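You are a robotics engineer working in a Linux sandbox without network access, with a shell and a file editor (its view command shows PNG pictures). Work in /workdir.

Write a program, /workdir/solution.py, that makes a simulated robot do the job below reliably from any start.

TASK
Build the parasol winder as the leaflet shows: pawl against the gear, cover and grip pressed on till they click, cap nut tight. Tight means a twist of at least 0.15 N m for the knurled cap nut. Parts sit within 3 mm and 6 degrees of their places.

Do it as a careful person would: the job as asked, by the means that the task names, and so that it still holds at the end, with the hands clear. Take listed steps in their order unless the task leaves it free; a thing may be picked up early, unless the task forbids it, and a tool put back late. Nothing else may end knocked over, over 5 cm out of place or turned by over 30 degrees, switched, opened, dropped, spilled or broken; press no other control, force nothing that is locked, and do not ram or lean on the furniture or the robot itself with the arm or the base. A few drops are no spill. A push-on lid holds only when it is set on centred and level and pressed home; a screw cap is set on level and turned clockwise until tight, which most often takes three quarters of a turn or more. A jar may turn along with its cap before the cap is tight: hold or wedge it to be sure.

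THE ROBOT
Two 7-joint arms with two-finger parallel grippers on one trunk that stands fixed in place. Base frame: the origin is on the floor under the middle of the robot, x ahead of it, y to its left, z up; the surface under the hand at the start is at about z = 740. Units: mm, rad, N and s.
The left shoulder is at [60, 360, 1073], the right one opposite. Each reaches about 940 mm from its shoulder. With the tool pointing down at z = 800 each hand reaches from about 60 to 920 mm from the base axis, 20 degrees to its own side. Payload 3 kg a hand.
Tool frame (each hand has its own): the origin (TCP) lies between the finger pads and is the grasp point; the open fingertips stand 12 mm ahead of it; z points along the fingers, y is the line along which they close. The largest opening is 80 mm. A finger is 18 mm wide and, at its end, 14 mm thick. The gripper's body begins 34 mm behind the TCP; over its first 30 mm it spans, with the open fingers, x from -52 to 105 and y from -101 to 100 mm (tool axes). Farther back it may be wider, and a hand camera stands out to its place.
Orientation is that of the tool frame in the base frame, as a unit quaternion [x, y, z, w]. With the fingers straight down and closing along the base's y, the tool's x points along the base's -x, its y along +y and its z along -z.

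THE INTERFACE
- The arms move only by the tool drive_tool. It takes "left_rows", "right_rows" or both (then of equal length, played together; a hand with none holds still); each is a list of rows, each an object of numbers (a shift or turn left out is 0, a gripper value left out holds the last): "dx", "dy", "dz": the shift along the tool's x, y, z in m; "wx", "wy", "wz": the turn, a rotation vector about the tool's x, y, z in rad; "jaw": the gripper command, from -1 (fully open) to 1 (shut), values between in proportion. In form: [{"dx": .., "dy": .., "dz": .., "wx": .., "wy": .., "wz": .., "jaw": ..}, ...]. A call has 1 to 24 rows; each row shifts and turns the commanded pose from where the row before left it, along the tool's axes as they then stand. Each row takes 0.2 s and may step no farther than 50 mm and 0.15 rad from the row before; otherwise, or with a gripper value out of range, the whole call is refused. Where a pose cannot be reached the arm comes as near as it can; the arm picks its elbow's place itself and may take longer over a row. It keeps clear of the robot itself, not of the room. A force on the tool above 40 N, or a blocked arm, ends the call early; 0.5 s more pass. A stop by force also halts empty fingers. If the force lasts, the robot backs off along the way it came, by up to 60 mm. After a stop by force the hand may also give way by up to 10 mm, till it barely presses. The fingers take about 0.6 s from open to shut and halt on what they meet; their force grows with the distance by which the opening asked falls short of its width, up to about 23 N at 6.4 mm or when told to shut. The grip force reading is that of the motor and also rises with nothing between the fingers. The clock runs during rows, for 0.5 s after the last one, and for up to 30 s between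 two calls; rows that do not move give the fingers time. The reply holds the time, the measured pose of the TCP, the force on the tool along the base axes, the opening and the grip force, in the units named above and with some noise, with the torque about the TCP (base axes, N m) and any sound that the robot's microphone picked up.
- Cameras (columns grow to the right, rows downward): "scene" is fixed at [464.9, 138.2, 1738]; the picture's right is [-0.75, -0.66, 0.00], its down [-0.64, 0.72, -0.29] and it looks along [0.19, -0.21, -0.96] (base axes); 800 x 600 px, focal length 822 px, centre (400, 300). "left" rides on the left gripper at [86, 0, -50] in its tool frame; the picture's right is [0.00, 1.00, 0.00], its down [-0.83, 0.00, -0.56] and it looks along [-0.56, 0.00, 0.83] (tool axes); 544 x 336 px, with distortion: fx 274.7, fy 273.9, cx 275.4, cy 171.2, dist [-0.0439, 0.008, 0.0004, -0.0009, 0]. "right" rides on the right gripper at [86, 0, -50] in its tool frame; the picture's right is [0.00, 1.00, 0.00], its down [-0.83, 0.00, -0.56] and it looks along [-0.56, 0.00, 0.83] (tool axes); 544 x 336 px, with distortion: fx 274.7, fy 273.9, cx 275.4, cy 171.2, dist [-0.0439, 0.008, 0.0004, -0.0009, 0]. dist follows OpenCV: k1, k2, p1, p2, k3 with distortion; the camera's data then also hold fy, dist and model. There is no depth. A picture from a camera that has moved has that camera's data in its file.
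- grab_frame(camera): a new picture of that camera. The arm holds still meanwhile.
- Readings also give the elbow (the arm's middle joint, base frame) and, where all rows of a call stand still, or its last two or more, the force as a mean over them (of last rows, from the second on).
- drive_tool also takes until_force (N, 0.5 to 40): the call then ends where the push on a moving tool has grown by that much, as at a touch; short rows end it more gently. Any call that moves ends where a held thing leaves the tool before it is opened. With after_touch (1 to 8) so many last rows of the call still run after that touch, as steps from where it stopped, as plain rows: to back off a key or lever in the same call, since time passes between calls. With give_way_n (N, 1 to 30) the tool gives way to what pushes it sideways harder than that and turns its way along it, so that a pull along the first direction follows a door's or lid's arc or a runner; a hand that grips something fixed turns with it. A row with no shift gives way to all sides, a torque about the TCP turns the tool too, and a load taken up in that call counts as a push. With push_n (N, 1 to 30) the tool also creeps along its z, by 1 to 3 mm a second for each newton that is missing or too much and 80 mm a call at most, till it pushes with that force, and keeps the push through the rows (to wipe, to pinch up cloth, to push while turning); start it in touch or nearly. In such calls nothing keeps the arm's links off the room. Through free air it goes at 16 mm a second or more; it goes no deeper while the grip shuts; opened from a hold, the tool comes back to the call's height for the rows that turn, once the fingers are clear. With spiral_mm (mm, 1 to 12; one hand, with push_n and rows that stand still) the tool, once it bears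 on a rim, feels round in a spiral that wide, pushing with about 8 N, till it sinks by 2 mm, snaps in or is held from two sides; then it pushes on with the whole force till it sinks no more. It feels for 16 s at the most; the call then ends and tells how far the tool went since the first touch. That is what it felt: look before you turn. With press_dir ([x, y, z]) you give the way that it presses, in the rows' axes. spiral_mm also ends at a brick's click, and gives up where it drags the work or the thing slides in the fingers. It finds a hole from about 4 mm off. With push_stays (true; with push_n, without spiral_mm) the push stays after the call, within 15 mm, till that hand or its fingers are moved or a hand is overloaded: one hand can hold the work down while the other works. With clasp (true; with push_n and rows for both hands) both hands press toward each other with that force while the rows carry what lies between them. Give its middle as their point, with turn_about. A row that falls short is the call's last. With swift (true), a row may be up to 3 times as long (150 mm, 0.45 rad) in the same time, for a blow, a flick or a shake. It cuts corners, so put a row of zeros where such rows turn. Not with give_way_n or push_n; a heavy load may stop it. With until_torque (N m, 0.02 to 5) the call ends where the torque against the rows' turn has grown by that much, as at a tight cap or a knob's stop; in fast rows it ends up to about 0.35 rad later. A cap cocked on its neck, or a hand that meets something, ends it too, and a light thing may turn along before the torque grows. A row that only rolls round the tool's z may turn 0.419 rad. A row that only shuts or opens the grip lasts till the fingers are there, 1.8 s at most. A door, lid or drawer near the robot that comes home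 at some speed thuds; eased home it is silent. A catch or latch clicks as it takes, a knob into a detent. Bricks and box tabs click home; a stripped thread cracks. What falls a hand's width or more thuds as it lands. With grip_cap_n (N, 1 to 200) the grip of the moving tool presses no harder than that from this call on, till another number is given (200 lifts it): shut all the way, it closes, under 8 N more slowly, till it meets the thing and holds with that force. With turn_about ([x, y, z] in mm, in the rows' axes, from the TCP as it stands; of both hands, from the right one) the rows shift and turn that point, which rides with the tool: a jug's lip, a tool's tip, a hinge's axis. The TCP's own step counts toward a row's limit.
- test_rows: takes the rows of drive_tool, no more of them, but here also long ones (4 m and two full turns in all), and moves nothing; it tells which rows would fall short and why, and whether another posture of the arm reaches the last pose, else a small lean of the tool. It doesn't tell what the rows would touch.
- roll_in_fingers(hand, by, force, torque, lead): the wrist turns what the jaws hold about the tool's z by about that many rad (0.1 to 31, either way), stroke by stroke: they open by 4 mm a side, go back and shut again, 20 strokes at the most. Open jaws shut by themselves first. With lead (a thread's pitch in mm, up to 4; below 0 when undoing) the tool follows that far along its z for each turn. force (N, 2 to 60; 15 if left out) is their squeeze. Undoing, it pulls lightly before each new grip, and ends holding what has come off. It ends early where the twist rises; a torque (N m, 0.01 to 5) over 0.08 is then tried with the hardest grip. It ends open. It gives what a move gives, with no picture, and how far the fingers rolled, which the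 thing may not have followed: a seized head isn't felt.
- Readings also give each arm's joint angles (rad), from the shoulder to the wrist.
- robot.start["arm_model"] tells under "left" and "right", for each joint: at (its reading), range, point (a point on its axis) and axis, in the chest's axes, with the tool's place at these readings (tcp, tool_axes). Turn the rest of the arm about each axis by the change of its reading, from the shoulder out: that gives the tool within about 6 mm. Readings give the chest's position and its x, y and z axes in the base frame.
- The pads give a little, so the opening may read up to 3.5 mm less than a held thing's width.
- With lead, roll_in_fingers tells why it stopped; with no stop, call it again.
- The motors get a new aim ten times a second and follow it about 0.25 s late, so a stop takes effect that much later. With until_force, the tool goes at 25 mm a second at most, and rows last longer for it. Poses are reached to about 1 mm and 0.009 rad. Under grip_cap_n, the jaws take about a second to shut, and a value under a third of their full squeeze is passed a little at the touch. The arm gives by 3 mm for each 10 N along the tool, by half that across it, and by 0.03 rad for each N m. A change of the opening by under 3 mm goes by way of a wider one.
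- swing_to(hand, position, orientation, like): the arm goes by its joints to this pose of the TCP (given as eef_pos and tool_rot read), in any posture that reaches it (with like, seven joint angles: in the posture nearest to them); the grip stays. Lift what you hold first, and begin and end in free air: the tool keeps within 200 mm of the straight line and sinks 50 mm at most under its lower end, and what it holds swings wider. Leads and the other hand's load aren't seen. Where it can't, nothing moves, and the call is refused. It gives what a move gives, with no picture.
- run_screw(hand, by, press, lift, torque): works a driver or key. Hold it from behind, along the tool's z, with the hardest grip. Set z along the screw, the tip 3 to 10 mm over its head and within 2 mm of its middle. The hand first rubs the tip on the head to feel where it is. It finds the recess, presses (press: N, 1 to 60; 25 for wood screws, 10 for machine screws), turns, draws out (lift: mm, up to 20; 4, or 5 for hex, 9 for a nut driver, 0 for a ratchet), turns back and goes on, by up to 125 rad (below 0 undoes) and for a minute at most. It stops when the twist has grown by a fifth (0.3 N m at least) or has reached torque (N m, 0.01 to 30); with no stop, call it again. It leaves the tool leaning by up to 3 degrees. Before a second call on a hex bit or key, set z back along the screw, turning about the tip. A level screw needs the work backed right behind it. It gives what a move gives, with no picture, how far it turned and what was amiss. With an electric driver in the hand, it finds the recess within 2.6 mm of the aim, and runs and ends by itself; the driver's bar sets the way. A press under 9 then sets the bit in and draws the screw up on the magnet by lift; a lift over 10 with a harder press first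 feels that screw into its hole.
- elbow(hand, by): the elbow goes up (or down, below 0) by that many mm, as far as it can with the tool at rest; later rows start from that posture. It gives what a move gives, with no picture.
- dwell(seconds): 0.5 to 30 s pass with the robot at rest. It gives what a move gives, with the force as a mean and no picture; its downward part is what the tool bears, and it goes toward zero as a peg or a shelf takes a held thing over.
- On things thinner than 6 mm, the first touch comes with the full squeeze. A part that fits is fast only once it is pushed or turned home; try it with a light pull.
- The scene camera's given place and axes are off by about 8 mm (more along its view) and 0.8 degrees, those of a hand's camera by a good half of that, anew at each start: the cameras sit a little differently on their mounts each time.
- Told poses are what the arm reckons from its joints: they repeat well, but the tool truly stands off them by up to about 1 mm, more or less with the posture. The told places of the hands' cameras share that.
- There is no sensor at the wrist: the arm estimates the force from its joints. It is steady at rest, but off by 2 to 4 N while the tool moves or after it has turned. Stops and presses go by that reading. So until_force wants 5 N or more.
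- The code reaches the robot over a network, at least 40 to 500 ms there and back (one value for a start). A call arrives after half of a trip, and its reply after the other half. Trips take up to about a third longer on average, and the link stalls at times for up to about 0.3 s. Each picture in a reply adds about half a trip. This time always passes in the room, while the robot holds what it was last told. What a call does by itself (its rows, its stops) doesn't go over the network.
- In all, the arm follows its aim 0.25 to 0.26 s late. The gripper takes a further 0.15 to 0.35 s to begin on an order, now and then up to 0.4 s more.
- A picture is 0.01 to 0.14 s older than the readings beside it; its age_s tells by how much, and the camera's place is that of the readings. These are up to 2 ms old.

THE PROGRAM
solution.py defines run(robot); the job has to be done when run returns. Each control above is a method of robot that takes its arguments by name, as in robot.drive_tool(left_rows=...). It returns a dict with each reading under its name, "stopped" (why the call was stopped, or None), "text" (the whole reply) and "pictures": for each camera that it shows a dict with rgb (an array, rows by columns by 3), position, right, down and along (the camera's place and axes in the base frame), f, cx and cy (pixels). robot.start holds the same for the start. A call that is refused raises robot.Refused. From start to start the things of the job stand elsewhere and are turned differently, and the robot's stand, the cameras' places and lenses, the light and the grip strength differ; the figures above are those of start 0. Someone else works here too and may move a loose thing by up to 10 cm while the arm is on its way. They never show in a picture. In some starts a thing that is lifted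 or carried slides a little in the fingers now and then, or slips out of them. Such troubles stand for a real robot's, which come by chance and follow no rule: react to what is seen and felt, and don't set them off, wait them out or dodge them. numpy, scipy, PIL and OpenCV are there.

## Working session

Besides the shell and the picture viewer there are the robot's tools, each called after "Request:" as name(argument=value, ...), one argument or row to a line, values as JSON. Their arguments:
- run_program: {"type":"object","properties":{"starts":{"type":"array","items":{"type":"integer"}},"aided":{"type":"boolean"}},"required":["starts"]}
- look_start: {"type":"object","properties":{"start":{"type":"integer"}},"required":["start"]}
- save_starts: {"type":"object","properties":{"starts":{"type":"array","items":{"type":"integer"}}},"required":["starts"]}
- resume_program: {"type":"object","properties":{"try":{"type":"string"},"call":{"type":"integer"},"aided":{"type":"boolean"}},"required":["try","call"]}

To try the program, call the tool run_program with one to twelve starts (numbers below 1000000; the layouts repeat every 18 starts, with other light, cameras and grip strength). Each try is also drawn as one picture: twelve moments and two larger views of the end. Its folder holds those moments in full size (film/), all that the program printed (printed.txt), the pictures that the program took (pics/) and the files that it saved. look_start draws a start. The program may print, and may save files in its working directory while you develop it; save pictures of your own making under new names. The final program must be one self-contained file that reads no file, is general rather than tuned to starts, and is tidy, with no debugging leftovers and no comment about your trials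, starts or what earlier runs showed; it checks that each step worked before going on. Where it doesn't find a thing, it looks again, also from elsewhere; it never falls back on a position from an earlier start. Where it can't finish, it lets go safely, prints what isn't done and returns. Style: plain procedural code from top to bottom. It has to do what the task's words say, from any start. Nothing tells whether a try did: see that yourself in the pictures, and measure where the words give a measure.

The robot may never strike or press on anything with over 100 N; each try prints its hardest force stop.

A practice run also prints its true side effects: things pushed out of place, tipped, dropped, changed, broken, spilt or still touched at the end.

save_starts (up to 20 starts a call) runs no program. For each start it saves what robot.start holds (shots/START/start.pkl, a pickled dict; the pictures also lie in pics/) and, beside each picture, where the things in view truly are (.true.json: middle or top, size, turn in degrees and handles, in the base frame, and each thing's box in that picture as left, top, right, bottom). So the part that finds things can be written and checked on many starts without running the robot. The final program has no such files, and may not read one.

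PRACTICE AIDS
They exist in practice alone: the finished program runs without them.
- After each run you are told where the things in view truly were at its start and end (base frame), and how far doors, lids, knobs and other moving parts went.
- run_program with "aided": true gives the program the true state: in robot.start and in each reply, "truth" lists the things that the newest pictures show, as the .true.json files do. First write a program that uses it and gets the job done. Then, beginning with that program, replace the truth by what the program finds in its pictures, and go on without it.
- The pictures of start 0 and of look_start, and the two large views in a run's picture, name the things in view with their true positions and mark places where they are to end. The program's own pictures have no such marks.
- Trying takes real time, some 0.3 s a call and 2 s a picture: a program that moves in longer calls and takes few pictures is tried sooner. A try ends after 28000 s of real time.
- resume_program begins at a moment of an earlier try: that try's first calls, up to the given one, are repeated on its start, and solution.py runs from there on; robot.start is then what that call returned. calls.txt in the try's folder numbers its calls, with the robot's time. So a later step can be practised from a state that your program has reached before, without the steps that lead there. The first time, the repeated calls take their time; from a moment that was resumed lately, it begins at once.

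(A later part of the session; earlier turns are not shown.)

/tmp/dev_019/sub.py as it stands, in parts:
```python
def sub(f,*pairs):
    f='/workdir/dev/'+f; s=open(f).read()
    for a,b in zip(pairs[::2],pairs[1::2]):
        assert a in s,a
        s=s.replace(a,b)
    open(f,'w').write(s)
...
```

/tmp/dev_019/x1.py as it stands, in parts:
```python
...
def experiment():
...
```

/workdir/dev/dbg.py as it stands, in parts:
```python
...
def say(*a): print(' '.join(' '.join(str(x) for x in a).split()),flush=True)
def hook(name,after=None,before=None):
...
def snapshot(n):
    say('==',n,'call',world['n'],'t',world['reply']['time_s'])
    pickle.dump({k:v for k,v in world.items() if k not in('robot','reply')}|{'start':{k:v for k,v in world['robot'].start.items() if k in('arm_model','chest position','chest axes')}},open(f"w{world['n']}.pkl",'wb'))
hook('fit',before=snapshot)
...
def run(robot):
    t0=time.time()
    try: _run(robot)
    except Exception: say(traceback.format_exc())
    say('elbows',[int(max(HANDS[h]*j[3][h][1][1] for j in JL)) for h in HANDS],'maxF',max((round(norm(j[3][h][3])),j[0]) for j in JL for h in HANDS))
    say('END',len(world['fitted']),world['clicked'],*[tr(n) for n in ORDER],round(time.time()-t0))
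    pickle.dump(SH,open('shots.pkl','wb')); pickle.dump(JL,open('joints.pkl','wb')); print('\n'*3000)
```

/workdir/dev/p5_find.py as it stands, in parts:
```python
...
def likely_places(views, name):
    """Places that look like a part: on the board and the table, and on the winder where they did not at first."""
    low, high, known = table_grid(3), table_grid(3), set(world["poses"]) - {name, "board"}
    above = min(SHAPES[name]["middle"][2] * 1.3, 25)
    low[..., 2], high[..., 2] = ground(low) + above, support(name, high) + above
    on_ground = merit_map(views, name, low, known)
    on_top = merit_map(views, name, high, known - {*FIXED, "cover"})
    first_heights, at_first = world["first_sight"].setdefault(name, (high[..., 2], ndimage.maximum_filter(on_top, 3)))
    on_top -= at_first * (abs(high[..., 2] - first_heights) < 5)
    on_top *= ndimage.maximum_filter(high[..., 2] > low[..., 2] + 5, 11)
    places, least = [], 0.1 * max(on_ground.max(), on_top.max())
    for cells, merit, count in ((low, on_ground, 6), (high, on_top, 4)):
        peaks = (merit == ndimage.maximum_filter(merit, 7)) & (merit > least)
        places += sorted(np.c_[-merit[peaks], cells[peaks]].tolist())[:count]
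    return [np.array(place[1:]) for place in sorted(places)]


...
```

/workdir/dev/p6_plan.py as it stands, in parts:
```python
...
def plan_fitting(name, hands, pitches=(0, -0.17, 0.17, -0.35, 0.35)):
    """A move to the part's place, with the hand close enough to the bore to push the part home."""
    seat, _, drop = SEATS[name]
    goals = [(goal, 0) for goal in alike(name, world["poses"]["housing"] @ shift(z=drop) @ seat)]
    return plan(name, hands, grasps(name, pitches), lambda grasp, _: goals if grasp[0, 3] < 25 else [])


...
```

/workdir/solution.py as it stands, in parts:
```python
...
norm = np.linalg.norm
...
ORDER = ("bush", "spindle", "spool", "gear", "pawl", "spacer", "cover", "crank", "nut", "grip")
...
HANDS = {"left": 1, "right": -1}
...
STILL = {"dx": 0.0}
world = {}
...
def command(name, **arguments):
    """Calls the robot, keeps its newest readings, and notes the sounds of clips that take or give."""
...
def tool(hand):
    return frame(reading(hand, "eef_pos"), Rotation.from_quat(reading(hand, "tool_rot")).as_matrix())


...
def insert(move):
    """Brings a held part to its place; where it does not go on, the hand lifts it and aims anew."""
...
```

```bash
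cd /workdir; cat dev/sub.py; python3 - <<'E'
import sys; sys.path.insert(0,'dev')
from sub import *
sub('dev/p6_plan.py','goals if grasp[0, 3] < 25 else []','goals if norm(grasp[:2, 3]) < 19 else []')
E
cat > dev/stress.py <<'E'

RNG={}
def inject(h,rows,**k):
    if not RNG:
        g=RNG['g']=np.random.default_rng(int(abs(np.array(world['robot'].start['pictures']['scene']['position'])@[1000,100,10]))+SALT)
        RNG['plan']={str(n):str(g.choice(['lift','carry','near'],p=PHASES)) for n in g.choice(POOL,NDROP,replace=False)}
        say('PLAN',RNG['plan'])
    m=world['held']
    if not m or k: return
    phase='lift' if 'pick_up' in STACK else 'carry' if 'travel' in STACK else 'near' if STACK[-1]=='insert' else None
    if phase and RNG['plan'].get(m['name'])==phase:
        del RNG['plan'][m['name']]
        i=int(RNG['g'].integers(max(1,len(rows)-2)))
        rows[i]=dict(rows[i],jaw=float(1-(m['width']+5)/40)); RNG['shut']=h
        say('INJECT',m['name'],phase,i,len(rows))
def injected(r,h,rows,**k):
    if RNG.pop('shut',None): command('drive_tool',**{h+'_rows':[{'jaw':1},STILL]})
hook('drive',injected,inject)
E
cat > dev/mk.py <<'E'
#!/usr/bin/env python3
"""mk.py [final] | [stress 'settings'] | [snapshot.pkl experiment.py]"""
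import sys,glob,base64,zlib
s=''.join(open(f).read() for f in sorted(glob.glob('/workdir/dev/p[1-9]_*.py')))
a=sys.argv[1:]
if a!=['final']:
    s+=open('/workdir/dev/dbg.py').read()
    if a[:1]==['stress']:
        s+='\nSALT=0;NDROP=3;POOL=ORDER;PHASES=[.35,.3,.35]\n'+a[1]+open('/workdir/dev/stress.py').read()
    elif a:
        s+='\nimport base64,zlib\nSNAP=pickle.loads(zlib.decompress(base64.b64decode(%r)))\n'%base64.b64encode(zlib.compress(open(a[0],'rb').read()))
        s+=open(a[1]).read()
        s+='''
class Proxy:
    def __init__(s,r,st): s.r=r; s.start=dict(r.start,**st)
    def __getattr__(s,n): return getattr(s.r,n)
def _run(robot):
    st=SNAP.pop('start'); world.update({'held':None,'clicked':{'cover'}&set(SNAP['fitted']),'surveys':1,'pressed':None,'first_sight':{}}); world.update(SNAP); world.update(robot=Proxy(robot,st),reply=robot.start)
    world['aim']={h:tool(h) for h in HANDS}
    experiment()
'''
open('/workdir/solution.py','w').write(s)
compile(s,'solution.py','exec')
E
du -sh runs/019_start19/w*.pkl | head -3; df -h /workdir | tail -1
```

```text
def sub(f,*pairs):
    f='/workdir/dev/'+f; s=open(f).read()
    for a,b in zip(pairs[::2],pairs[1::2]):
        assert a in s,a
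        s=s.replace(a,b)
    open(f,'w').write(s)
def redef(f,name,text):
    import re
    f='/workdir/dev/'+f; s=open(f).read(); a=s.index('def '+name+'('); m=re.search(r'\n\n\n(?=\S)',s[a:])
    open(f,'w').write(s[:a]+text.strip('\n')+(s[a+m.start():] if m else '\n'))
8.0K	runs/019_start19/w125.pkl
8.0K	runs/019_start19/w168.pkl
8.0K	runs/019_start19/w214.pkl
/dev/vda        252G  4.6G   77G   6% /Traceback (most recent call last):
  File "<stdin>", line 3, in <module>
  File "/workdir/dev/sub.py", line 2, in sub
    f='/workdir/dev/'+f; s=open(f).read()
                           ~~~~^^^
FileNotFoundError: [Errno 2] No such file or directory: '/workdir/dev/dev/p6_plan.py'
```

```bash
cd /workdir; python3 - <<'E'
import sys; sys.path.insert(0,'dev')
from sub import *
sub('p6_plan.py','goals if grasp[0, 3] < 25 else []','goals if norm(grasp[:2, 3]) < 19 else []')
sub('p5_find.py','''    first_heights, at_first = world["first_sight"].setdefault(name, (high[..., 2], ndimage.maximum_filter(on_top, 3)))
''','''    sight = np.float32([high[..., 2], ndimage.maximum_filter(on_top, 3)])
    first_heights, at_first = world["first_sight"].setdefault(name, sight)
''')
sub('dbg.py',"if k not in('robot','reply')}","if k not in('robot','reply','first_sight')}",
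"    say('END',","    import resource; say('mem',resource.getrusage(0).ru_maxrss//1024)\n    say('END',")
E
python3 dev/mk.py stress 'NDROP=3'
```

```text
(no output)
```

Request:
run_program(
  starts=[4,5,7,9,11,12,13,16],
  aided=true,
)

```text
start 4: the program ran to its end; ended at 1376 s after 835 calls; force stops 0; side effects: none; picture: runs/021_start4/film.png
truly, at the start (base frame, mm): small white bush middle [722.0, 236.0, 760.0], turned -96.0 degrees; winder spindle middle [501.0, 192.0, 782.0], turned 86.0 degrees; cord spool middle [490.0, 355.0, 749.0], turned -157.0 degrees; brass ratchet gear middle [508.0, -162.0, 751.0], turned -120.0 degrees; spacer sleeve middle [735.0, 278.0, 758.0], turned 172.0 degrees; crank arm middle [625.0, -244.0, 754.0], turned 179.0 degrees; red pawl middle [619.0, -139.0, 755.0], turned -75.0 degrees; beige winder cover middle [710.0, 154.0, 772.0], turned 89.0 degrees; knurled cap nut middle [609.0, -81.0, 759.0], turned 84.0 degrees; grey crank grip middle [753.0, -144.0, 770.0], turned -44.0 degrees; winder housing middle [610.0, 70.0, 798.0], turned -90.0 degrees; winder job board middle [645.0, 70.0, 755.0], turned -90.0 degrees
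truly, at the end (base frame, mm): small white bush middle [610.0, 88.0, 805.0], turned -75.0 degrees; winder spindle middle [610.0, 88.0, 840.0], turned 88.0 degrees; cord spool middle [610.0, 88.0, 827.0], turned 149.0 degrees; brass ratchet gear middle [610.0, 88.0, 840.0], turned -31.0 degrees; spacer sleeve middle [610.0, 88.0, 851.0], turned 146.0 degrees; crank arm middle [625.0, -244.0, 754.0], turned 179.0 degrees; red pawl middle [616.0, 56.0, 840.0], turned 131.0 degrees; beige winder cover middle [396.0, -4.0, 795.0], turned -89.0 degrees; knurled cap nut middle [609.0, -81.0, 759.0], turned 84.0 degrees; grey crank grip middle [753.0, -144.0, 770.0], turned -44.0 degrees; winder housing middle [610.0, 70.0, 798.0], turned -90.0 degrees; winder job board middle [645.0, 70.0, 755.0], turned -90.0 degrees

start 5: the program ran to its end; ended at 2280 s after 1447 calls; force stops 0; side effects: none; picture: runs/021_start5/film.png
truly, at the start (base frame, mm): small white bush middle [776.0, -103.0, 760.0], turned 128.0 degrees; winder spindle middle [553.0, -254.0, 782.0], turned 166.0 degrees; cord spool middle [636.0, 279.0, 757.0], turned -96.0 degrees; brass ratchet gear middle [457.0, -176.0, 744.0], turned -173.0 degrees; spacer sleeve middle [830.0, -127.0, 752.0], turned -91.0 degrees; crank arm middle [802.0, -199.0, 765.0], turned 157.0 degrees; red pawl middle [675.0, -252.0, 755.0], turned -161.0 degrees; beige winder cover middle [786.0, 182.0, 772.0], turned 94.0 degrees; knurled cap nut middle [680.0, -165.0, 759.0], turned -143.0 degrees; grey crank grip middle [737.0, -286.0, 770.0], turned -155.0 degrees; winder housing middle [660.0, -30.0, 798.0], turned -90.0 degrees; winder job board middle [695.0, -30.0, 755.0], turned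 -90.0 degrees
truly, at the end (base frame, mm): spacer sleeve middle [661.0, -11.0, 851.0], turned -87.0 degrees; crank arm middle [661.0, -40.0, 871.0], turned -89.0 degrees; beige winder cover middle [660.0, -29.0, 829.0], turned -90.0 degrees; knurled cap nut middle [660.0, -11.0, 882.0], turned 121.0 degrees; grey crank grip middle [661.0, -71.0, 886.0], turned -90.0 degrees

start 7: the program ran to its end; ended at 2415 s after 1548 calls; force stops 0; side effects: none; picture: runs/021_start7/film.png
truly, at the start (base frame, mm): small white bush middle [686.0, 346.0, 749.0], turned 180.0 degrees; winder spindle middle [653.0, -324.0, 782.0], turned 86.0 degrees; cord spool middle [689.0, 293.0, 760.0], turned 122.0 degrees; brass ratchet gear middle [426.0, -156.0, 744.0], turned 108.0 degrees; spacer sleeve middle [774.0, -35.0, 758.0], turned -59.0 degrees; crank arm middle [768.0, 61.0, 765.0], turned -71.0 degrees; red pawl middle [696.0, -192.0, 755.0], turned 51.0 degrees; beige winder cover middle [791.0, 197.0, 772.0], turned 101.0 degrees; knurled cap nut middle [733.0, -137.0, 759.0], turned -28.0 degrees; grey crank grip middle [748.0, -203.0, 770.0], turned 140.0 degrees; winder housing middle [660.0, 20.0, 798.0], turned -90.0 degrees; winder job board middle [695.0, 20.0, 755.0], turned -90.0 degrees
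truly, at the end (base frame, mm): brass ratchet gear middle [661.0, 39.0, 840.0], turned -99.0 degrees; spacer sleeve middle [661.0, 39.0, 851.0], turned -107.0 degrees; crank arm middle [661.0, 10.0, 872.0], turned -91.0 degrees; beige winder cover middle [660.0, 20.0, 829.0], turned -90.0 degrees; knurled cap nut middle [661.0, 39.0, 882.0], turned -123.0 degrees; grey crank grip middle [660.0, -21.0, 887.0], turned 74.0 degrees

start 9: the program ran to its end; ended at 1708 s after 1063 calls; force stops 0; side effects: none; picture: runs/021_start9/film.png
truly, at the start (base frame, mm): small white bush middle [779.0, 277.0, 749.0], turned -123.0 degrees; winder spindle middle [526.0, 150.0, 793.0], turned 93.0 degrees; cord spool middle [769.0, -11.0, 760.0], turned 100.0 degrees; brass ratchet gear middle [361.0, -80.0, 744.0], turned -73.0 degrees; spacer sleeve middle [509.0, 22.0, 752.0], turned -112.0 degrees; crank arm middle [481.0, -135.0, 754.0], turned -109.0 degrees; red pawl middle [634.0, -238.0, 755.0], turned 48.0 degrees; beige winder cover middle [742.0, 180.0, 772.0], turned -65.0 degrees; knurled cap nut middle [616.0, -140.0, 759.0], turned -64.0 degrees; grey crank grip middle [694.0, -207.0, 770.0], turned -85.0 degrees; winder housing middle [610.0, 20.0, 798.0], turned -90.0 degrees; winder job board middle [645.0, 20.0, 755.0], turned -90.0 degrees
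truly, at the end (base frame, mm): brass ratchet gear middle [611.0, 39.0, 840.0], turned -98.0 degrees; spacer sleeve middle [611.0, 39.0, 851.0], turned -52.0 degrees; crank arm middle [611.0, 10.0, 872.0], turned -91.0 degrees; beige winder cover middle [610.0, 21.0, 829.0], turned -90.0 degrees; knurled cap nut middle [611.0, 39.0, 882.0], turned -151.0 degrees; grey crank grip middle [610.0, -21.0, 887.0], turned -137.0 degrees

start 11: the program ran to its end; ended at 1672 s after 1100 calls; force stops 0; side effects: none; picture: runs/021_start11/film.png
truly, at the start (base frame, mm): small white bush middle [572.0, 284.0, 760.0], turned 84.0 degrees; winder spindle middle [555.0, -129.0, 793.0], turned 75.0 degrees; cord spool middle [545.0, 353.0, 760.0], turned 39.0 degrees; brass ratchet gear middle [595.0, -214.0, 755.0], turned -53.0 degrees; spacer sleeve middle [476.0, 266.0, 747.0], turned 92.0 degrees; crank arm middle [742.0, 132.0, 765.0], turned -158.0 degrees; red pawl middle [674.0, -183.0, 755.0], turned -147.0 degrees; beige winder cover middle [734.0, 319.0, 772.0], turned 63.0 degrees; knurled cap nut middle [650.0, -90.0, 759.0], turned 90.0 degrees; grey crank grip middle [758.0, -178.0, 770.0], turned -110.0 degrees; winder housing middle [610.0, 70.0, 798.0], turned -90.0 degrees; winder job board middle [645.0, 70.0, 755.0], turned -90.0 degrees
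truly, at the end (base frame, mm): spacer sleeve middle [611.0, 89.0, 851.0], turned 50.0 degrees; crank arm middle [610.0, 60.0, 871.0], turned -91.0 degrees; beige winder cover middle [610.0, 70.0, 829.0], turned -90.0 degrees; knurled cap nut middle [611.0, 88.0, 882.0], turned 119.0 degrees; grey crank grip middle [610.0, 28.0, 886.0], turned -166.0 degrees; winder housing middle [610.0, 70.0, 798.0], turned -90.0 degrees

start 12: the program ran to its end; ended at 3539 s after 2277 calls; force stops 0; side effects: none; picture: runs/021_start12/film.png
truly, at the start (base frame, mm): small white bush middle [478.0, 60.0, 749.0], turned -148.0 degrees; winder spindle middle [479.0, -152.0, 782.0], turned -176.0 degrees; cord spool middle [476.0, -43.0, 749.0], turned 9.0 degrees; brass ratchet gear middle [538.0, -240.0, 755.0], turned -110.0 degrees; spacer sleeve middle [526.0, 145.0, 758.0], turned -180.0 degrees; crank arm middle [739.0, 20.0, 765.0], turned -104.0 degrees; red pawl middle [607.0, -262.0, 755.0], turned -168.0 degrees; beige winder cover middle [718.0, 232.0, 772.0], turned 88.0 degrees; knurled cap nut middle [700.0, -105.0, 759.0], turned 87.0 degrees; grey crank grip middle [720.0, -275.0, 770.0], turned 90.0 degrees; winder housing middle [610.0, -30.0, 798.0], turned -90.0 degrees; winder job board middle [645.0, -30.0, 755.0], turned -90.0 degrees
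truly, at the end (base frame, mm): spacer sleeve middle [613.0, -12.0, 851.0], turned 60.0 degrees; crank arm middle [618.0, -41.0, 872.0], turned -80.0 degrees; beige winder cover middle [612.0, -31.0, 829.0], turned -90.0 degrees; knurled cap nut middle [613.0, -13.0, 882.0], turned -80.0 degrees; grey crank grip middle [623.0, -72.0, 886.0], turned -155.0 degrees

start 13: the program ran to its end; ended at 2439 s after 1597 calls; force stops 0; side effects: none; picture: runs/021_start13/film.png
truly, at the start (base frame, mm): small white bush middle [716.0, 298.0, 760.0], turned -38.0 degrees; winder spindle middle [718.0, 119.0, 793.0], turned 98.0 degrees; cord spool middle [725.0, 53.0, 760.0], turned 119.0 degrees; brass ratchet gear middle [428.0, -177.0, 744.0], turned -152.0 degrees; spacer sleeve middle [781.0, 173.0, 752.0], turned 57.0 degrees; crank arm middle [486.0, -36.0, 760.0], turned 151.0 degrees; red pawl middle [637.0, -262.0, 755.0], turned -51.0 degrees; beige winder cover middle [720.0, 210.0, 772.0], turned -90.0 degrees; knurled cap nut middle [532.0, -151.0, 759.0], turned 152.0 degrees; grey crank grip middle [682.0, -207.0, 770.0], turned 167.0 degrees; winder housing middle [610.0, 20.0, 798.0], turned -90.0 degrees; winder job board middle [645.0, 20.0, 755.0], turned -90.0 degrees
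truly, at the end (base frame, mm): spacer sleeve middle [610.0, 39.0, 851.0], turned -51.0 degrees; crank arm middle [610.0, 10.0, 871.0], turned -89.0 degrees; beige winder cover middle [610.0, 21.0, 829.0], turned -91.0 degrees; knurled cap nut middle [610.0, 39.0, 882.0], turned -155.0 degrees; grey crank grip middle [611.0, -21.0, 886.0], turned 104.0 degrees

start 16: the program ran to its end; ended at 1851 s after 1268 calls; force stops 0; side effects: none; picture: runs/021_start16/film.png
truly, at the start (base frame, mm): small white bush middle [723.0, -5.0, 760.0], turned 104.0 degrees; winder spindle middle [605.0, -337.0, 782.0], turned -118.0 degrees; cord spool middle [530.0, 233.0, 760.0], turned -109.0 degrees; brass ratchet gear middle [372.0, -133.0, 744.0], turned -18.0 degrees; spacer sleeve middle [533.0, 301.0, 747.0], turned -94.0 degrees; crank arm middle [751.0, -189.0, 765.0], turned -147.0 degrees; red pawl middle [664.0, -252.0, 755.0], turned -150.0 degrees; beige winder cover middle [687.0, 178.0, 772.0], turned -59.0 degrees; knurled cap nut middle [638.0, -167.0, 759.0], turned 33.0 degrees; grey crank grip middle [763.0, -296.0, 770.0], turned 10.0 degrees; winder housing middle [610.0, -30.0, 798.0], turned -90.0 degrees; winder job board middle [645.0, -30.0, 755.0], turned -90.0 degrees; winder leaflet middle [924.0, -40.0, 873.0], turned -92.0 degrees
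truly, at the end (base frame, mm): spacer sleeve middle [610.0, -12.0, 851.0], turned -129.0 degrees; crank arm middle [610.0, -41.0, 871.0], turned -90.0 degrees; beige winder cover middle [610.0, -29.0, 829.0], turned -90.0 degrees; knurled cap nut middle [609.0, -13.0, 882.0], turned 86.0 degrees; grey crank grip middle [610.0, -73.0, 886.0], turned -21.0 degrees
```

```bash
cd /workdir; sed -i 's/"Trying\\|/"INJECT\\|^mem\\|Trying\\|/' dev/sum; dev/sum 021 200
```

```text
## 021_start11
Trying again: the spool is not where it was seen.
INJECT gear near 2 5
Trying again: the gear slipped in or from the fingers.
INJECT pawl carry 1 15
# 447 [insert, travel] r [ 21. 11.7 122.6] F [2.8 0.1 0.2] w 17.6 [heard: thud]
Trying again: the pawl slipped in or from the fingers.
INJECT spacer near 1 5
Trying again: the spacer slipped in or from the fingers.
twists 63 .. -0.1 -0.0 0.1 0.2 0.4 0.6 2.3
elbows [385, 386] maxF (10, 728)
mem 370
END 10 {grip, cover} <spindle -18,0 z47 y181 t0> <pawl 15,5 z85 y224 t0> <cover -0,0 z56 y0 t0> <crank 10,0 z106 y359 t1> <nut -18,1 z123 y209 t1> <grip 42,0 z116 y284 t1> 1498
## 021_start12
INJECT spindle lift 3 6
# 194 [fit, pick_up] r [ 122.6 -130.8 193. ] F [ 0.5 -2.3 -2.2] w 15.8 [heard: thud]
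      2 Trying again: the spindle slipped in or from the fingers.
# 578 [insert, travel] r [ 63.9 10.3 192.4] F [ 1.5 0.6 -1.8] w 0.0 [heard: thud, the held thing left the tool; the commanded pose is now the measured one]
Trying again: the pawl slipped in or from the fingers.
INJECT cover near 1 5
Trying again: the cover slipped in or from the fingers.
INJECT crank lift 3 7
# 874 [fit, pick_up] l [-76.7 135.7 194.3] F [ 1.7 -0.8 -0.2] w 27.9 [heard: thud]
Trying again: the crank slipped in or from the fingers.
twists 65 .. -0.0 -0.0 0.2 1.0 1.5 1.5 1.6
# 1717 [fit, pick_up] r [ 41.5 5.6 180.5] F [-1.4 0.2 -0.3] w 21.4 [heard: pop]
     13 Trying again: the crank is not ready for the grip.
Stopped because fifteen attempts failed. Not done: fit the grip, line up the grip, click home the cover.
elbows [390, 386] maxF (18, 2174)
mem 645
END 9 {grip} <spindle -19,1 z47 y65 t1> <pawl 14,6 z85 y223 t0> <cover -0,0 z56 y0 t0> <crank 10,6 z106 y10 t1> <nut -18,1 z123 y10 t1> <grip 41,11 z116 y295 t1> 2797
## 021_start13
INJECT gear near 0 5
Trying again: the gear slipped in or from the fingers.
INJECT cover lift 2 6
# 497 [fit, pick_up] l [-194.7 109.2 194.2] F [-0.3 -0.3 -1.4] w 62.6 [heard: thud]
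Trying again: the cover slipped in or from the fingers.
Trying again: the cover is not where it was seen.
INJECT crank lift 4 8
# 739 [fit, pick_up] r [ 70.4 -99.2 192.9] F [ 1. -1. 1.6] w 27.8 [heard: thud]
Trying again: the crank slipped in or from the fingers.
twists 63 .. -0.0 -0.0 -0.0 -0.0 0.2 0.5 1.8
# 1543 [fit, pick_up] r [ 40.2 5.6 180.7] F [-2. -1.1 0.4] w 21.3 [heard: pop, pop]
elbows [390, 390] maxF (9, 430)
mem 543
END 10 {cover, grip} <spindle -18,0 z47 y176 t1> <pawl 15,5 z85 y227 t0> <cover -0,0 z56 y359 t0> <crank 11,0 z106 y1 t1> <nut -18,0 z123 y295 t1> <grip 42,1 z116 y194 t1> 2217
## 021_start16
INJECT bush lift 2 7
# 151 [fit, pick_up] l [-25.3 112.8 192.8] F [-0.1 1.4 -1. ] w 27.6 [heard: thud]
Trying again: the bush slipped in or from the fingers.
INJECT pawl lift 3 8
# 448 [fit, pick_up] r [217.2 62.6 194.5] F [ 1.4 0.8 -1.6] w 18.0 [heard: thud]
Trying again: the pawl slipped in or from the fingers.
INJECT spacer lift 4 8
# 709 [fit, pick_up] l [-330.7 -76.5 194.1] F [-0.5 2.4 -1.4] w 26.8 [heard: thud]
Trying again: the spacer slipped in or from the fingers.
twists 63 .. 0.0 0.1 -0.0 0.1 0.2 0.7 1.8
elbows [390, 391] maxF (7, 969)
mem 411
END 10 {grip, cover} <spindle -17,-1 z47 y355 t1> <pawl 15,6 z85 y223 t0> <cover -0,0 z56 y0 t0> <crank 12,0 z106 y0 t1> <nut -16,-1 z123 y176 t1> <grip 44,0 z116 y69 t1> 1663
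## 021_start4
INJECT bush near 0 5
Trying again: the bush slipped in or from the fingers.
INJECT spacer lift 2 8
Trying again: the spacer slipped in or from the fingers.
INJECT cover carry 7 24
Trying again: the cover slipped in or from the fingers.
# 769 [rise, rise] l [ 102.6 -213.9 118.4] F [-0.1 -2.6 -2.3] w 64.8 [left hand out of reach, approached as far as the arm can: row 1 (row 1: the arm would meet the other arm; shor]
# 770 [locate, travel] l [ 102.4 -214.4 119. ] F [ 0.2 -2.6 -1.3] w 64.8 [left hand out of reach, approached as far as the arm can: row 1 (row 1: the arm would meet the other arm; shor]
Trying again: the left hand did not get where it should.
# 772 [rise, rise] l [ 102.4 -214.3 119. ] F [ 0.4 -2.8 -1.3] w 71.8 [left hand out of reach, approached as far as the arm can: row 1 (row 1: the arm would meet the other arm; shor]
# 773 [rise, rise] l [ 102.4 -214.3 119. ] F [ 0.4 -2.7 -1.3] w 71.8 [left hand out of reach, approached as far as the arm can: row 1 (row 1: the arm would meet the other arm; shor]
# 775 [locate, travel] l [ 102.4 -214.3 119. ] F [ 0.4 -2.7 -1.2] w 71.8 [left hand out of reach, approached as far as the arm can: row 1 (row 1: the arm would meet the other arm; shor]
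Trying again: the left hand did not get where it should.
# 777 [rise, rise] l [ 102.4 -214.3 119. ] F [ 0.4 -2.8 -1. ] w 78.8 [left hand out of reach, approached as far as the arm can: row 1 (row 1: the arm would meet the other arm; shor]
# 778 [rise, rise] l [ 102.4 -214.3 119. ] F [ 0.3 -2.9 -1. ] w 78.8 [left hand out of reach, approached as far as the arm can: row 1 (row 1: the arm would meet the other arm; shor]
# 780 [locate, travel] l [ 102.4 -214.3 119. ] F [ 0.1 -2.9 -0.8] w 78.8 [left hand out of reach, approached as far as the arm can: row 1 (row 1: the arm would meet the other arm; shor]
Trying again: the left hand did not get where it should.
# 782 [rise, rise] l [ 102.4 -214.3 119. ] F [ 0.3 -2.7 -0.8] w 78.8 [left hand out of reach, approached as far as the arm can: row 1 (row 1: the arm would meet the other arm; shor]
# 783 [rise, rise] l [ 102.4 -214.3 119. ] F [ 0.3 -2.8 -0.5] w 78.8 [left hand out of reach, approached as far as the arm can: row 1 (row 1: the arm would meet the other arm; shor]
# 785 [locate, travel] l [ 102.4 -214.3 119. ] F [ 0.2 -2.5 -0.7] w 78.8 [left hand out of reach, approached as far as the arm can: row 1 (row 1: the arm would meet the other arm; shor]
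Trying again: the left hand did not get where it should.
# 787 [rise, rise] l [ 102.4 -214.3 119. ] F [ 0.3 -2.4 -0.6] w 78.8 [left hand out of reach, approached as far as the arm can: row 1 (row 1: the arm would meet the other arm; shor]
# 788 [rise, rise] l [ 102.4 -214.3 119. ] F [ 0.3 -2.3 -0.6] w 78.8 [left hand out of reach, approached as far as the arm can: row 1 (row 1: the arm would meet the other arm; shor]
# 790 [locate, travel] l [ 102.4 -214.3 119. ] F [ 0.2 -2.3 -0.7] w 78.8 [left hand out of reach, approached as far as the arm can: row 1 (row 1: the arm would meet the other arm; shor]
Trying again: the left hand did not get where it should.
# 792 [rise, rise] l [ 102.4 -214.3 119. ] F [ 0.1 -2.2 -0.7] w 78.8 [left hand out of reach, approached as far as the arm can: row 1 (row 1: the arm would meet the other arm; shor]
# 793 [rise, rise] l [ 102.4 -214.3 119. ] F [ 0.1 -1.9 -0.7] w 78.8 [left hand out of reach, approached as far as the arm can: row 1 (row 1: the arm would meet the other arm; shor]
# 795 [locate, travel] l [ 102.4 -214.3 119. ] F [ 0.4 -2. -0.7] w 78.8 [left hand out of reach, approached as far as the arm can: row 1 (row 1: the arm would meet the other arm; shor]
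Trying again: the left hand did not get where it should.
# 797 [rise, rise] l [ 102.4 -214.3 119. ] F [ 0.4 -1.9 -0.6] w 78.8 [left hand out of reach, approached as far as the arm can: row 1 (row 1: the arm would meet the other arm; shor]
# 798 [rise, rise] l [ 102.4 -214.3 119. ] F [ 0.3 -1.9 -0.8] w 78.8 [left hand out of reach, approached as far as the arm can: row 1 (row 1: the arm would meet the other arm; shor]
# 800 [locate, travel] l [ 102.4 -214.3 119. ] F [ 0.4 -1.6 -1. ] w 78.8 [left hand out of reach, approached as far as the arm can: row 1 (row 1: the arm would meet the other arm; shor]
Trying again: the left hand did not get where it should.
# 802 [rise, rise] l [ 102.4 -214.3 119. ] F [ 0.3 -1.6 -0.9] w 78.8 [left hand out of reach, approached as far as the arm can: row 1 (row 1: the arm would meet the other arm; shor]
# 803 [rise, rise] l [ 102.4 -214.3 119. ] F [ 0.2 -1.7 -1. ] w 78.8 [left hand out of reach, approached as far as the arm can: row 1 (row 1: the arm would meet the other arm; shor]
# 805 [locate, travel] l [ 102.4 -214.3 119. ] F [ 0.5 -1.6 -1.1] w 78.8 [left hand out of reach, approached as far as the arm can: row 1 (row 1: the arm would meet the other arm; shor]
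Trying again: the left hand did not get where it should.
# 807 [rise, rise] l [ 102.4 -214.3 119. ] F [ 0.4 -1.7 -1.1] w 78.8 [left hand out of reach, approached as far as the arm can: row 1 (row 1: the arm would meet the other arm; shor]
# 808 [rise, rise] l [ 102.4 -214.3 119. ] F [ 0.4 -1.8 -0.9] w 78.8 [left hand out of reach, approached as far as the arm can: row 1 (row 1: the arm would meet the other arm; shor]
# 810 [locate, travel] l [ 102.4 -214.3 119. ] F [ 0.4 -1.5 -0.9] w 78.8 [left hand out of reach, approached as far as the arm can: row 1 (row 1: the arm would meet the other arm; shor]
Trying again: the left hand did not get where it should.
# 812 [rise, rise] l [ 102.4 -214.3 119. ] F [ 0.4 -1.4 -0.9] w 78.8 [left hand out of reach, approached as far as the arm can: row 1 (row 1: the arm would meet the other arm; shor]
# 813 [rise, rise] l [ 102.4 -214.3 119. ] F [ 0.2 -1.3 -0.8] w 78.8 [left hand out of reach, approached as far as the arm can: row 1 (row 1: the arm would meet the other arm; shor]
# 815 [locate, travel] l [ 102.4 -214.3 119. ] F [ 0.1 -1.5 -0.5] w 78.8 [left hand out of reach, approached as far as the arm can: row 1 (row 1: the arm would meet the other arm; shor]
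Trying again: the left hand did not get where it should.
# 817 [rise, rise] l [ 102.4 -214.3 119. ] F [ 0.1 -1.9 -0.4] w 78.8 [left hand out of reach, approached as far as the arm can: row 1 (row 1: the arm would meet the other arm; shor]
# 818 [rise, rise] l [ 102.4 -214.3 119. ] F [ 0.1 -1.7 -0.5] w 78.8 [left hand out of reach, approached as far as the arm can: row 1 (row 1: the arm would meet the other arm; shor]
# 820 [locate, travel] l [ 102.4 -214.3 119. ] F [ 0.3 -1.6 -0.8] w 78.8 [left hand out of reach, approached as far as the arm can: row 1 (row 1: the arm would meet the other arm; shor]
Trying again: the left hand did not get where it should.
# 822 [rise, rise] l [ 102.4 -214.3 119. ] F [-0.1 -1.4 -0.7] w 78.8 [left hand out of reach, approached as far as the arm can: row 1 (row 1: the arm would meet the other arm; shor]
# 823 [rise, rise] l [ 102.4 -214.3 119. ] F [ 0.1 -1.4 -0.8] w 78.8 [left hand out of reach, approached as far as the arm can: row 1 (row 1: the arm would meet the other arm; shor]
# 825 [locate, travel] l [ 102.4 -214.3 119. ] F [ 0.1 -1.5 -0.6] w 78.8 [left hand out of reach, approached as far as the arm can: row 1 (row 1: the arm would meet the other arm; shor]
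Trying again: the left hand did not get where it should.
# 827 [rise, rise] l [ 102.4 -214.3 119. ] F [ 0.1 -1.5 -0.6] w 78.8 [left hand out of reach, approached as far as the arm can: row 1 (row 1: the arm would meet the other arm; shor]
# 828 [rise, rise] l [ 102.4 -214.3 119. ] F [ 0.1 -1.3 -0.7] w 78.8 [left hand out of reach, approached as far as the arm can: row 1 (row 1: the arm would meet the other arm; shor]
# 830 [locate, travel] l [ 102.4 -214.3 119. ] F [ 0.4 -1.2 -0.4] w 78.8 [left hand out of reach, approached as far as the arm can: row 1 (row 1: the arm would meet the other arm; shor]
Trying again: the left hand did not get where it should.
# 832 [rise, rise] l [ 102.4 -214.3 119. ] F [ 0.5 -1.2 -0.5] w 78.8 [left hand out of reach, approached as far as the arm can: row 1 (row 1: the arm would meet the other arm; shor]
# 833 [rise, rise] l [ 102.4 -214.3 119. ] F [ 0.6 -1.3 -0.5] w 78.8 [left hand out of reach, approached as far as the arm can: row 1 (row 1: the arm would meet the other arm; shor]
Stopped because fifteen attempts failed. Not done: fit the cover, fit the crank, fit the nut, tighten the nut, fit the grip, line up the grip, click home the cover.
# 835 [travel] l [ 102.4 -214.3 119. ] F [ 0.6 -1.4 -0.7] w 78.8 [left hand out of reach, approached as far as the arm can: row 1 (row 1: the arm would meet the other arm; shor]
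Not parked: the left hand did not get where it should.
elbows [386, 385] maxF (8, 576)
mem 382
END 6 set() <spindle -18,0 z47 y178 t0> <pawl 14,6 z85 y221 t0> <cover 74,-214 z-11 y1 t90> <crank 314,15 z-11 y269 t0> <nut 151,-1 z0 y174 t0> <grip 214,143 z0 y46 t0> 1038
## 021_start5
INJECT bush carry 7 14
# 149 [insert, travel] r [-16.9 -0.4 95.1] F [-1.9 -0.1 -0.1] w 27.4 [heard: thud]
Trying again: the bush slipped in or from the fingers.
INJECT spacer lift 1 8
# 639 [fit, pick_up] r [ 96.5 171.5 193. ] F [ 1.5 -0.5 -1. ] w 26.6 [heard: thud]
Trying again: the spacer slipped in or from the fingers.
Trying again: the left hand did not get where it should.
twists 65 .. 0.1 0.1 0.4 0.9 1.4 1.7 2.9
INJECT grip carry 5 11
# 1240 [insert, travel] r [ 42. 2.5 174. ] F [ 1.9 0.6 -0.2] w 26.2 [heard: thud]
Trying again: the grip slipped in or from the fingers.
elbows [390, 385] maxF (11, 646)
mem 454
END 10 {cover, grip} <spindle -18,0 z47 y295 t1> <pawl 15,6 z85 y221 t0> <cover -0,0 z56 y0 t0> <crank 11,1 z106 y1 t1> <nut -18,0 z123 y211 t1> <grip 42,1 z116 y0 t1> 1858
## 021_start7
INJECT bush carry 4 17
# 153 [insert, travel] l [-18.3 0.5 94.6] F [-0.6 -1.1 0.3] w 27.6 [heard: thud]
Trying again: the bush slipped in or from the fingers.
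Trying again: the bush does not go on.
# 490 [insert, travel] r [ 142.9 -193.4 192.7] F [ 0. -0.5 1.4] w 0.0 [heard: thud, the held thing left the tool; the commanded pose is now the measured one]
Trying again: the gear slipped in or from the fingers.
INJECT spacer lift 1 8
Trying again: the spacer slipped in or from the fingers.
# 1109 [fit, pick_up] r [156.7 73.1 192.2] F [ 0. -2.6 -0.5] w 0.0 [heard: thud, the held thing left the tool; the commanded pose is now the measured one]
Trying again: the nut slipped in or from the fingers.
INJECT nut near 2 5
# 1232 [fit, insert] r [-17.1 0.2 155.8] F [ 1. 0.1 -4.3] w 24.1 [heard: pop]
twists 63 .. 0.1 0.1 0.0 -0.0 0.2 0.8 1.8
elbows [389, 384] maxF (8, 1230)
mem 438
END 10 {cover, grip} <spindle -19,1 z47 y234 t0> <pawl 14,5 z85 y222 t0> <cover -0,0 z56 y0 t0> <crank 10,1 z106 y359 t0> <nut -19,1 z123 y327 t0> <grip 41,0 z117 y164 t0> 1969
## 021_start9
INJECT bush lift 0 8
Trying again: the bush slipped in or from the fingers.
INJECT spool near 1 5
Trying again: the spool slipped in or from the fingers.
INJECT crank lift 5 8
# 629 [fit, pick_up] r [ 129.3 -119.3 194.1] F [-0.9 -0.5 0.5] w 27.5 [heard: thud]
Trying again: the crank slipped in or from the fingers.
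twists 63 .. 0.0 0.1 -0.0 0.1 0.3 0.7 1.8
elbows [385, 386] maxF (6, 1015)
mem 389
END 10 {cover, grip} <spindle -18,1 z47 y174 t0> <pawl 14,6 z85 y222 t0> <cover -0,0 z56 y0 t0> <crank 11,1 z106 y359 t0> <nut -18,1 z123 y299 t0> <grip 42,0 z116 y313 t0> 1589
```

```bash
cd /workdir; dev/show 021_start12 | awk '/twists/{f=1} f' | head -44 | cut -c1-210 | sed -E 's/(twists [0-9]+) .*(( [-0-9.]+){7})$/\1 ..\2/'; echo; dev/show 021_start13 | awk '/twists/{f=1} f' | tail -n +2| head -44 | cut -c1-210
```

```text
twists 65 .. 0.0 -0.0 0.1 0.1 -0.0 -0.0 -
CHECK nut -0.2 0.53 2 [-17. 1.3 122.8] yaw 1.4 lean [-0.2 0.2] <nut -17,1 z123 y2 t0>
== grip call 1255 t 2012.8
# 1263 [fit] l [ 2.1 -0.5 112.9] F [ 1.4 -0.4 0.6] w 25.8 [heard: snap, TOUCH]
CHECK crank -0.2 0.57 2 [-17.2 1.5 106.8] yaw 2.1 lean [ 0.1 -0.3] <crank 11,2 z107 y2 t0> [-18.1 1.1 121.9] yaw 3.8 lean [-0.1 0.3] <spindle -17,1 z47 y57 t0>
search grip 2 0.48 [244.7 110.6 18.7] yaw 99.1 lean [-0. -0.] <grip 245,110 z0 y180 t0>
pick grip right fit z 26.0 pitch 0.0 yaws 51.0 162.0 open 14
grasped [ 0.1 -0.4 -0.7] [-0.1 -0.3 -0.1] w 21.8 ag 0.45
inhand [-0.3 -0.8 -0.3] [ 0.1 -0. 2.2] ag 0.5 [ 43.5 3.9 148.6] yaw -152.7 lean [-0.1 0.2] <grip 43,4 z148 y291 t0>
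# 1304 [fit, insert] r [ 41.6 4.5 142.6] F [-1.2 -0.6 2.8] w 21.8 [heard: snap]
CHECK grip inf 0.22 2 [ 41.5 2.2 114. ] yaw -2.9 lean [2.1 0.7] <grip 41,5 z116 y294 t1>
== grip call 1317 t 2116.8
CHECK grip inf 0.22 2 [ 42. 1.5 116.5] yaw -1.6 lean [1.3 1.3] <grip 41,5 z116 y294 t1>
detect grip [-199.1 193. 1.7] yaw -92.0 lean [-87.9 2. ] [0.2, 0.17, 0.15, 0.14, 0.14, 0.05, 0.16, 0.04] <grip 41,5 z116 y294 t1>
search grip 2 0.19 [-187.9 191.7 3. ] yaw -89.2 lean [-87.9 -0.8] <grip 41,5 z116 y294 t1>
search grip 4 0.19 [-189.6 193.5 1.2] yaw -92.1 lean [-86.7 2. ] <grip 41,5 z116 y294 t1>
search grip 0 0.0 [-200.4 330.6 22.3] yaw 89.8 lean [0. 0.] <grip 41,5 z116 y294 t1>
search grip 0 0.0 [-200.4 330.6 22.3] yaw 89.8 lean [0. 0.] <grip 41,5 z116 y294 t1>
search grip 2 0.23 [191.2 189.7 0. ] yaw -88.2 lean [-86.8 -1.8] <grip 41,5 z116 y294 t1>
search grip 4 0.15 [191. 189.4 0.4] yaw -90.4 lean [-89. 0.3] <grip 41,5 z116 y294 t1>
detect grip [-85.9 10.1 62.8] yaw 88.3 lean [87.5 -1.7] [0.23, 0.21, 0.18, 0.11, 0.09, 0.06, 0.19, 0.22, 0.24] <grip 41,5 z116 y294 t1>
search grip 2 0.12 [-88.3 20.1 57.4] yaw -76.9 lean [-61.4 -13.9] <grip 41,5 z116 y294 t1>
search grip 4 0.04 [-76.5 7.2 59.8] yaw 0.8 lean [ 0.8 -88.6] <grip 41,5 z116 y294 t1>
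search grip 0 0.0 [-221.2 342.8 21.3] yaw 89.8 lean [0. 0.] <grip 41,5 z116 y294 t1>
search grip 0 0.0 [-221.2 342.8 21.3] yaw 89.8 lean [0. 0.] <grip 41,5 z116 y294 t1>
search grip 2 0.02 [-69.7 -41.6 23.8] yaw 87.9 lean [87.5 -2.1] <grip 41,5 z116 y294 t1>
search grip 4 0.01 [-80. -41.8 30.5] yaw 92.0 lean [0. 0.] <grip 41,5 z116 y294 t1>
search grip 0 0.0 [-174.4 384.7 20.2] yaw 89.8 lean [0. 0.] <grip 41,5 z116 y294 t1>
search grip 0 0.0 [-174.4 384.7 20.2] yaw 89.8 lean [0. 0.] <grip 41,5 z116 y294 t1>
detect grip [ 19.9 25.3 115.5] yaw 91.1 lean [-0. -0.] [0.15, 0.14, 0.11, 0.11, 0.16, 0.14, 0.19, 0.31, 0.21, 0.11] <grip 41,5 z116 y294 t1>
search grip 2 0.11 [ 29.1 23.1 115.4] yaw 91.0 lean [ 0. -0.] <grip 41,5 z116 y294 t1>
search grip 4 0.04 [ 19.3 24.6 108. ] yaw -87.7 lean [-86.9 -2.3] <grip 41,5 z116 y294 t1>
search grip 2 0.23 [190.7 189. 0.9] yaw -85.5 lean [-83.1 -4.4] <grip 41,5 z116 y294 t1>
search grip 4 0.23 [191. 189.2 0.7] yaw -87.2 lean [-84.4 -2.8] <grip 41,5 z116 y294 t1>
search grip 2 0.21 [ 40.3 7.5 132.1] yaw 88.6 lean [ 0. -0.] <grip 41,5 z116 y294 t1>
search grip 4 0.28 [ 40.9 6.2 133. ] yaw 97.6 lean [-0.1 0. ] <grip 41,5 z116 y294 t1>
search grip 0 0.0 [-25.5 278.6 26.8] yaw 90.1 lean [0. 0.] <grip 41,5 z116 y294 t1>
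search grip 0 0.0 [-25.5 278.6 26.8] yaw 90.1 lean [0. 0.] <grip 41,5 z116 y294 t1>
CHECK crank -0.8 0.53 2 [-18.5 1.4 106.2] yaw 3.6 lean [0.3 0.6] <crank 10,3 z106 y4 t1> [-18.1 1.1 121.9] yaw 3.8 lean [-0.1 0.3] <spindle -19,1 z47 y58 t0>
search grip 2 0.69 [ 41.3 5.3 135. ] yaw 92.4 lean [ 0.1 -0.1] <grip 41,5 z116 y294 t1>
pick grip right fit z 38.0 pitch 0.0 yaws 78.0 75.0 open 14
grasped [-0.2 -0.2 -0.9] [ 0. 0. -0.2] w 21.4 ag 0.63
# 1717 [fit, pick_up] r [ 41.5 5.6 180.5] F [-1.4 0.2 -0.3] w 21.4 [heard: pop]
inhand [-0.6 -0.4 -0.1] [-0.1 0.1 -2.2] ag 0.62 [ 41.7 6.6 149.5] yaw 92.4 lean [ 0.1 -0.1] <grip 42,7 z149 y293 t1>

CHECK nut 0.0 0.51 2 [-19.5 0.5 123. ] yaw 8.5 lean [ 0.8 -0. ] <nut -19,1 z123 y297 t0>
== grip call 1104 t 1783.5
CHECK crank -0.8 0.6 2 [-19.5 0.6 106.2] yaw 3.2 lean [ 0. -0.5] <crank 10,2 z107 y3 t0> [-19.2 -0.8 121.9] yaw -1.5 lean [-0.5 -0.1] <spindle -19,1 z47 y178 t0>
search grip 2 0.64 [226.5 72.3 18.8] yaw 87.9 lean [ 0. -0.] <grip 228,72 z0 y257 t0>
pick grip right fit z 26.0 pitch 0.0 yaws 62.0 19.0 open 14
grasped [-0.3 0.1 -0.5] [ 0.2 0. -0.3] w 21.1 ag 0.44
inhand [-0.4 -0.5 1.5] [ 0.1 0. -2.4] ag 0.5 [ 39.5 5.3 148.1] yaw 47.3 lean [-0.1 -0. ] <grip 41,3 z149 y214 t0>
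# 1139 [fit, insert] r [ 41.9 3.8 157.1] F [0.3 0.2 1.5] w 21.1 [TOUCH]
inhand [ 0. -0. -0.] [ 0. 0. -2.2] ag 0.52 [ 40.1 4.1 149.2] yaw 46.9 lean [-0.2 0.1] <grip 41,2 z150 y211 t0>
# 1144 [fit, insert] r [ 41.6 1. 158.2] F [-1. 1.3 0.3] w 21.1 [TOUCH]
inhand [ 0.1 0.1 -0. ] [ 0.1 0. -2.5] ag 0.51 [ 40.5 1.1 148.1] yaw 47.7 lean [ 0.1 -0. ] <grip 42,-1 z149 y209 t0>
# 1149 [fit, insert] r [ 41.4 3.5 158. ] F [4.2 0.2 1.6] w 21.1 [TOUCH]
inhand [ 0. -0. -0.] [ 0.1 0. -2.2] ag 0.5 [ 40.2 4.1 148.9] yaw 47.2 lean [-0. 0.] <grip 41,2 z150 y207 t0>
# 1154 [fit, insert] r [ 41.7 -0.3 158.3] F [ 0.7 -0.7 2.7] w 21.1 [TOUCH]
inhand [-0.4 0. 0.5] [ 0.1 0. -2.4] ag 0.49 [ 40.4 0.6 148.4] yaw 47.5 lean [-0.1 0.1] <grip 42,-1 z150 y205 t0>
# 1159 [fit, insert] r [ 42.1 4.3 157.1] F [ 0.3 -1.5 0.7] w 21.1 [TOUCH]
inhand [ 0. -0. -0.] [ 0. 0.1 -2.2] ag 0.55 [ 40.2 5. 148.9] yaw 47.3 lean [-0.2 0.3] <grip 41,3 z151 y202 t0>
# 1164 [fit, insert] r [ 41.3 -1.3 158.2] F [ 0.7 -0.9 1.6] w 21.1 [TOUCH]
inhand [ 0.1 0.1 -0.1] [ 0.1 0. -2.7] ag 0.5 [ 40. -0.3 148.7] yaw 47.5 lean [-0.2 -0.2] <grip 41,-3 z150 y200 t0>
# 1170 [fit, insert] r [ 42. 5.2 142.5] F [ 0.3 -1.5 1.2] w 21.1 [heard: snap]
CHECK grip inf 0.24 2 [ 41.3 1.3 120. ] yaw -3.4 lean [0.7 1.7] <grip 41,5 z117 y197 t0>
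== grip call 1180 t 1900.8
CHECK grip inf 0.22 2 [ 41.7 1.4 119.9] yaw 0.4 lean [0.4 1.4] <grip 41,5 z117 y197 t0>
detect grip [-27.1 361.8 1.1] yaw -37.0 lean [-36.3 -51.8] [0.12, 0.17, 0.23, 0.17, 0.25, 0.27, 0.05] <grip 41,5 z117 y197 t0>
search grip 0 0.0 [-28.2 362.7 20.5] yaw 90.1 lean [0. 0.] <grip 41,5 z117 y197 t0>
search grip 0 0.0 [-28.2 362.7 20.5] yaw 90.1 lean [0. 0.] <grip 41,5 z117 y197 t0>
search grip 2 0.09 [240.9 246.9 -0.1] yaw -9.5 lean [ -9.4 -79.5] <grip 41,5 z117 y197 t0>
search grip 4 0.08 [241.8 244.7 1.2] yaw -10.0 lean [-10. -79.8] <grip 41,5 z117 y197 t0>
search grip 0 0.0 [-18.8 342.9 20.6] yaw 90.1 lean [0. 0.] <grip 41,5 z117 y197 t0>
search grip 0 0.0 [-18.8 342.9 20.6] yaw 90.1 lean [0. 0.] <grip 41,5 z117 y197 t0>
search grip 0 0.0 [-69.2 314. 20.6] yaw 90.1 lean [0. 0.] <grip 41,5 z117 y197 t0>
search grip 0 0.0 [-69.2 314. 20.6] yaw 90.1 lean [0. 0.] <grip 41,5 z117 y197 t0>
detect grip [243.2 360.1 1.1] yaw 102.5 lean [76.5 12.4] [0.24, 0.17, 0.14, 0.16, 0.1] <grip 41,5 z117 y197 t0>
search grip 0 0.0 [243.2 360.1 19.7] yaw 90.0 lean [0. 0.] <grip 41,5 z117 y197 t0>
search grip 0 0.0 [243.2 360.1 19.7] yaw 90.0 lean [0. 0.] <grip 41,5 z117 y197 t0>
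search grip 0 0.0 [-204.9 358.7 20.6] yaw 90.1 lean [0. 0.] <grip 41,5 z117 y197 t0>
search grip 0 0.0 [-204.9 358.7 20.6] yaw 90.1 lean [0. 0.] <grip 41,5 z117 y197 t0>
search grip 2 0.13 [242.1 244.3 -0. ] yaw -9.1 lean [ -8.8 -75.8] <grip 41,5 z117 y197 t0>
search grip 4 0.11 [242. 244.2 1. ] yaw -11.0 lean [-11. -77.4] <grip 41,5 z117 y197 t0>
detect grip [232.1 234.5 0.5] yaw -89.1 lean [-88.7 -0.9] [0.14, 0.14, 0.1, 0.12, 0.05, 0.03, 0.05, 0.04] <grip 41,5 z117 y197 t0>
detect grip [ 39.2 5. 134.1] yaw 87.5 lean [-0.1 0. ] [0.18, 0.17, 0.22, 0.1, 0.09, 0.06, 0.17, 0.11, 0.38] <grip 41,5 z117 y197 t0>
search grip 2 0.59 [ 40.4 4.7 135.6] yaw 92.8 lean [ 0. -0.] <grip 41,5 z117 y197 t0>
CHECK crank -0.6 0.6 2 [-19.5 0.5 106.4] yaw 4.5 lean [ 0.8 -0.2] <crank 10,3 z106 y4 t0> [-19.2 -0.8 121.9] yaw -1.5 lean [-0.5 -0.1] <spindle -19,1 z47 y179 t0>
search grip 2 0.56 [ 40.3 4.9 135.5] yaw 88.0 lean [ 0.1 -0.1] <grip 41,5 z117 y197 t0>
```

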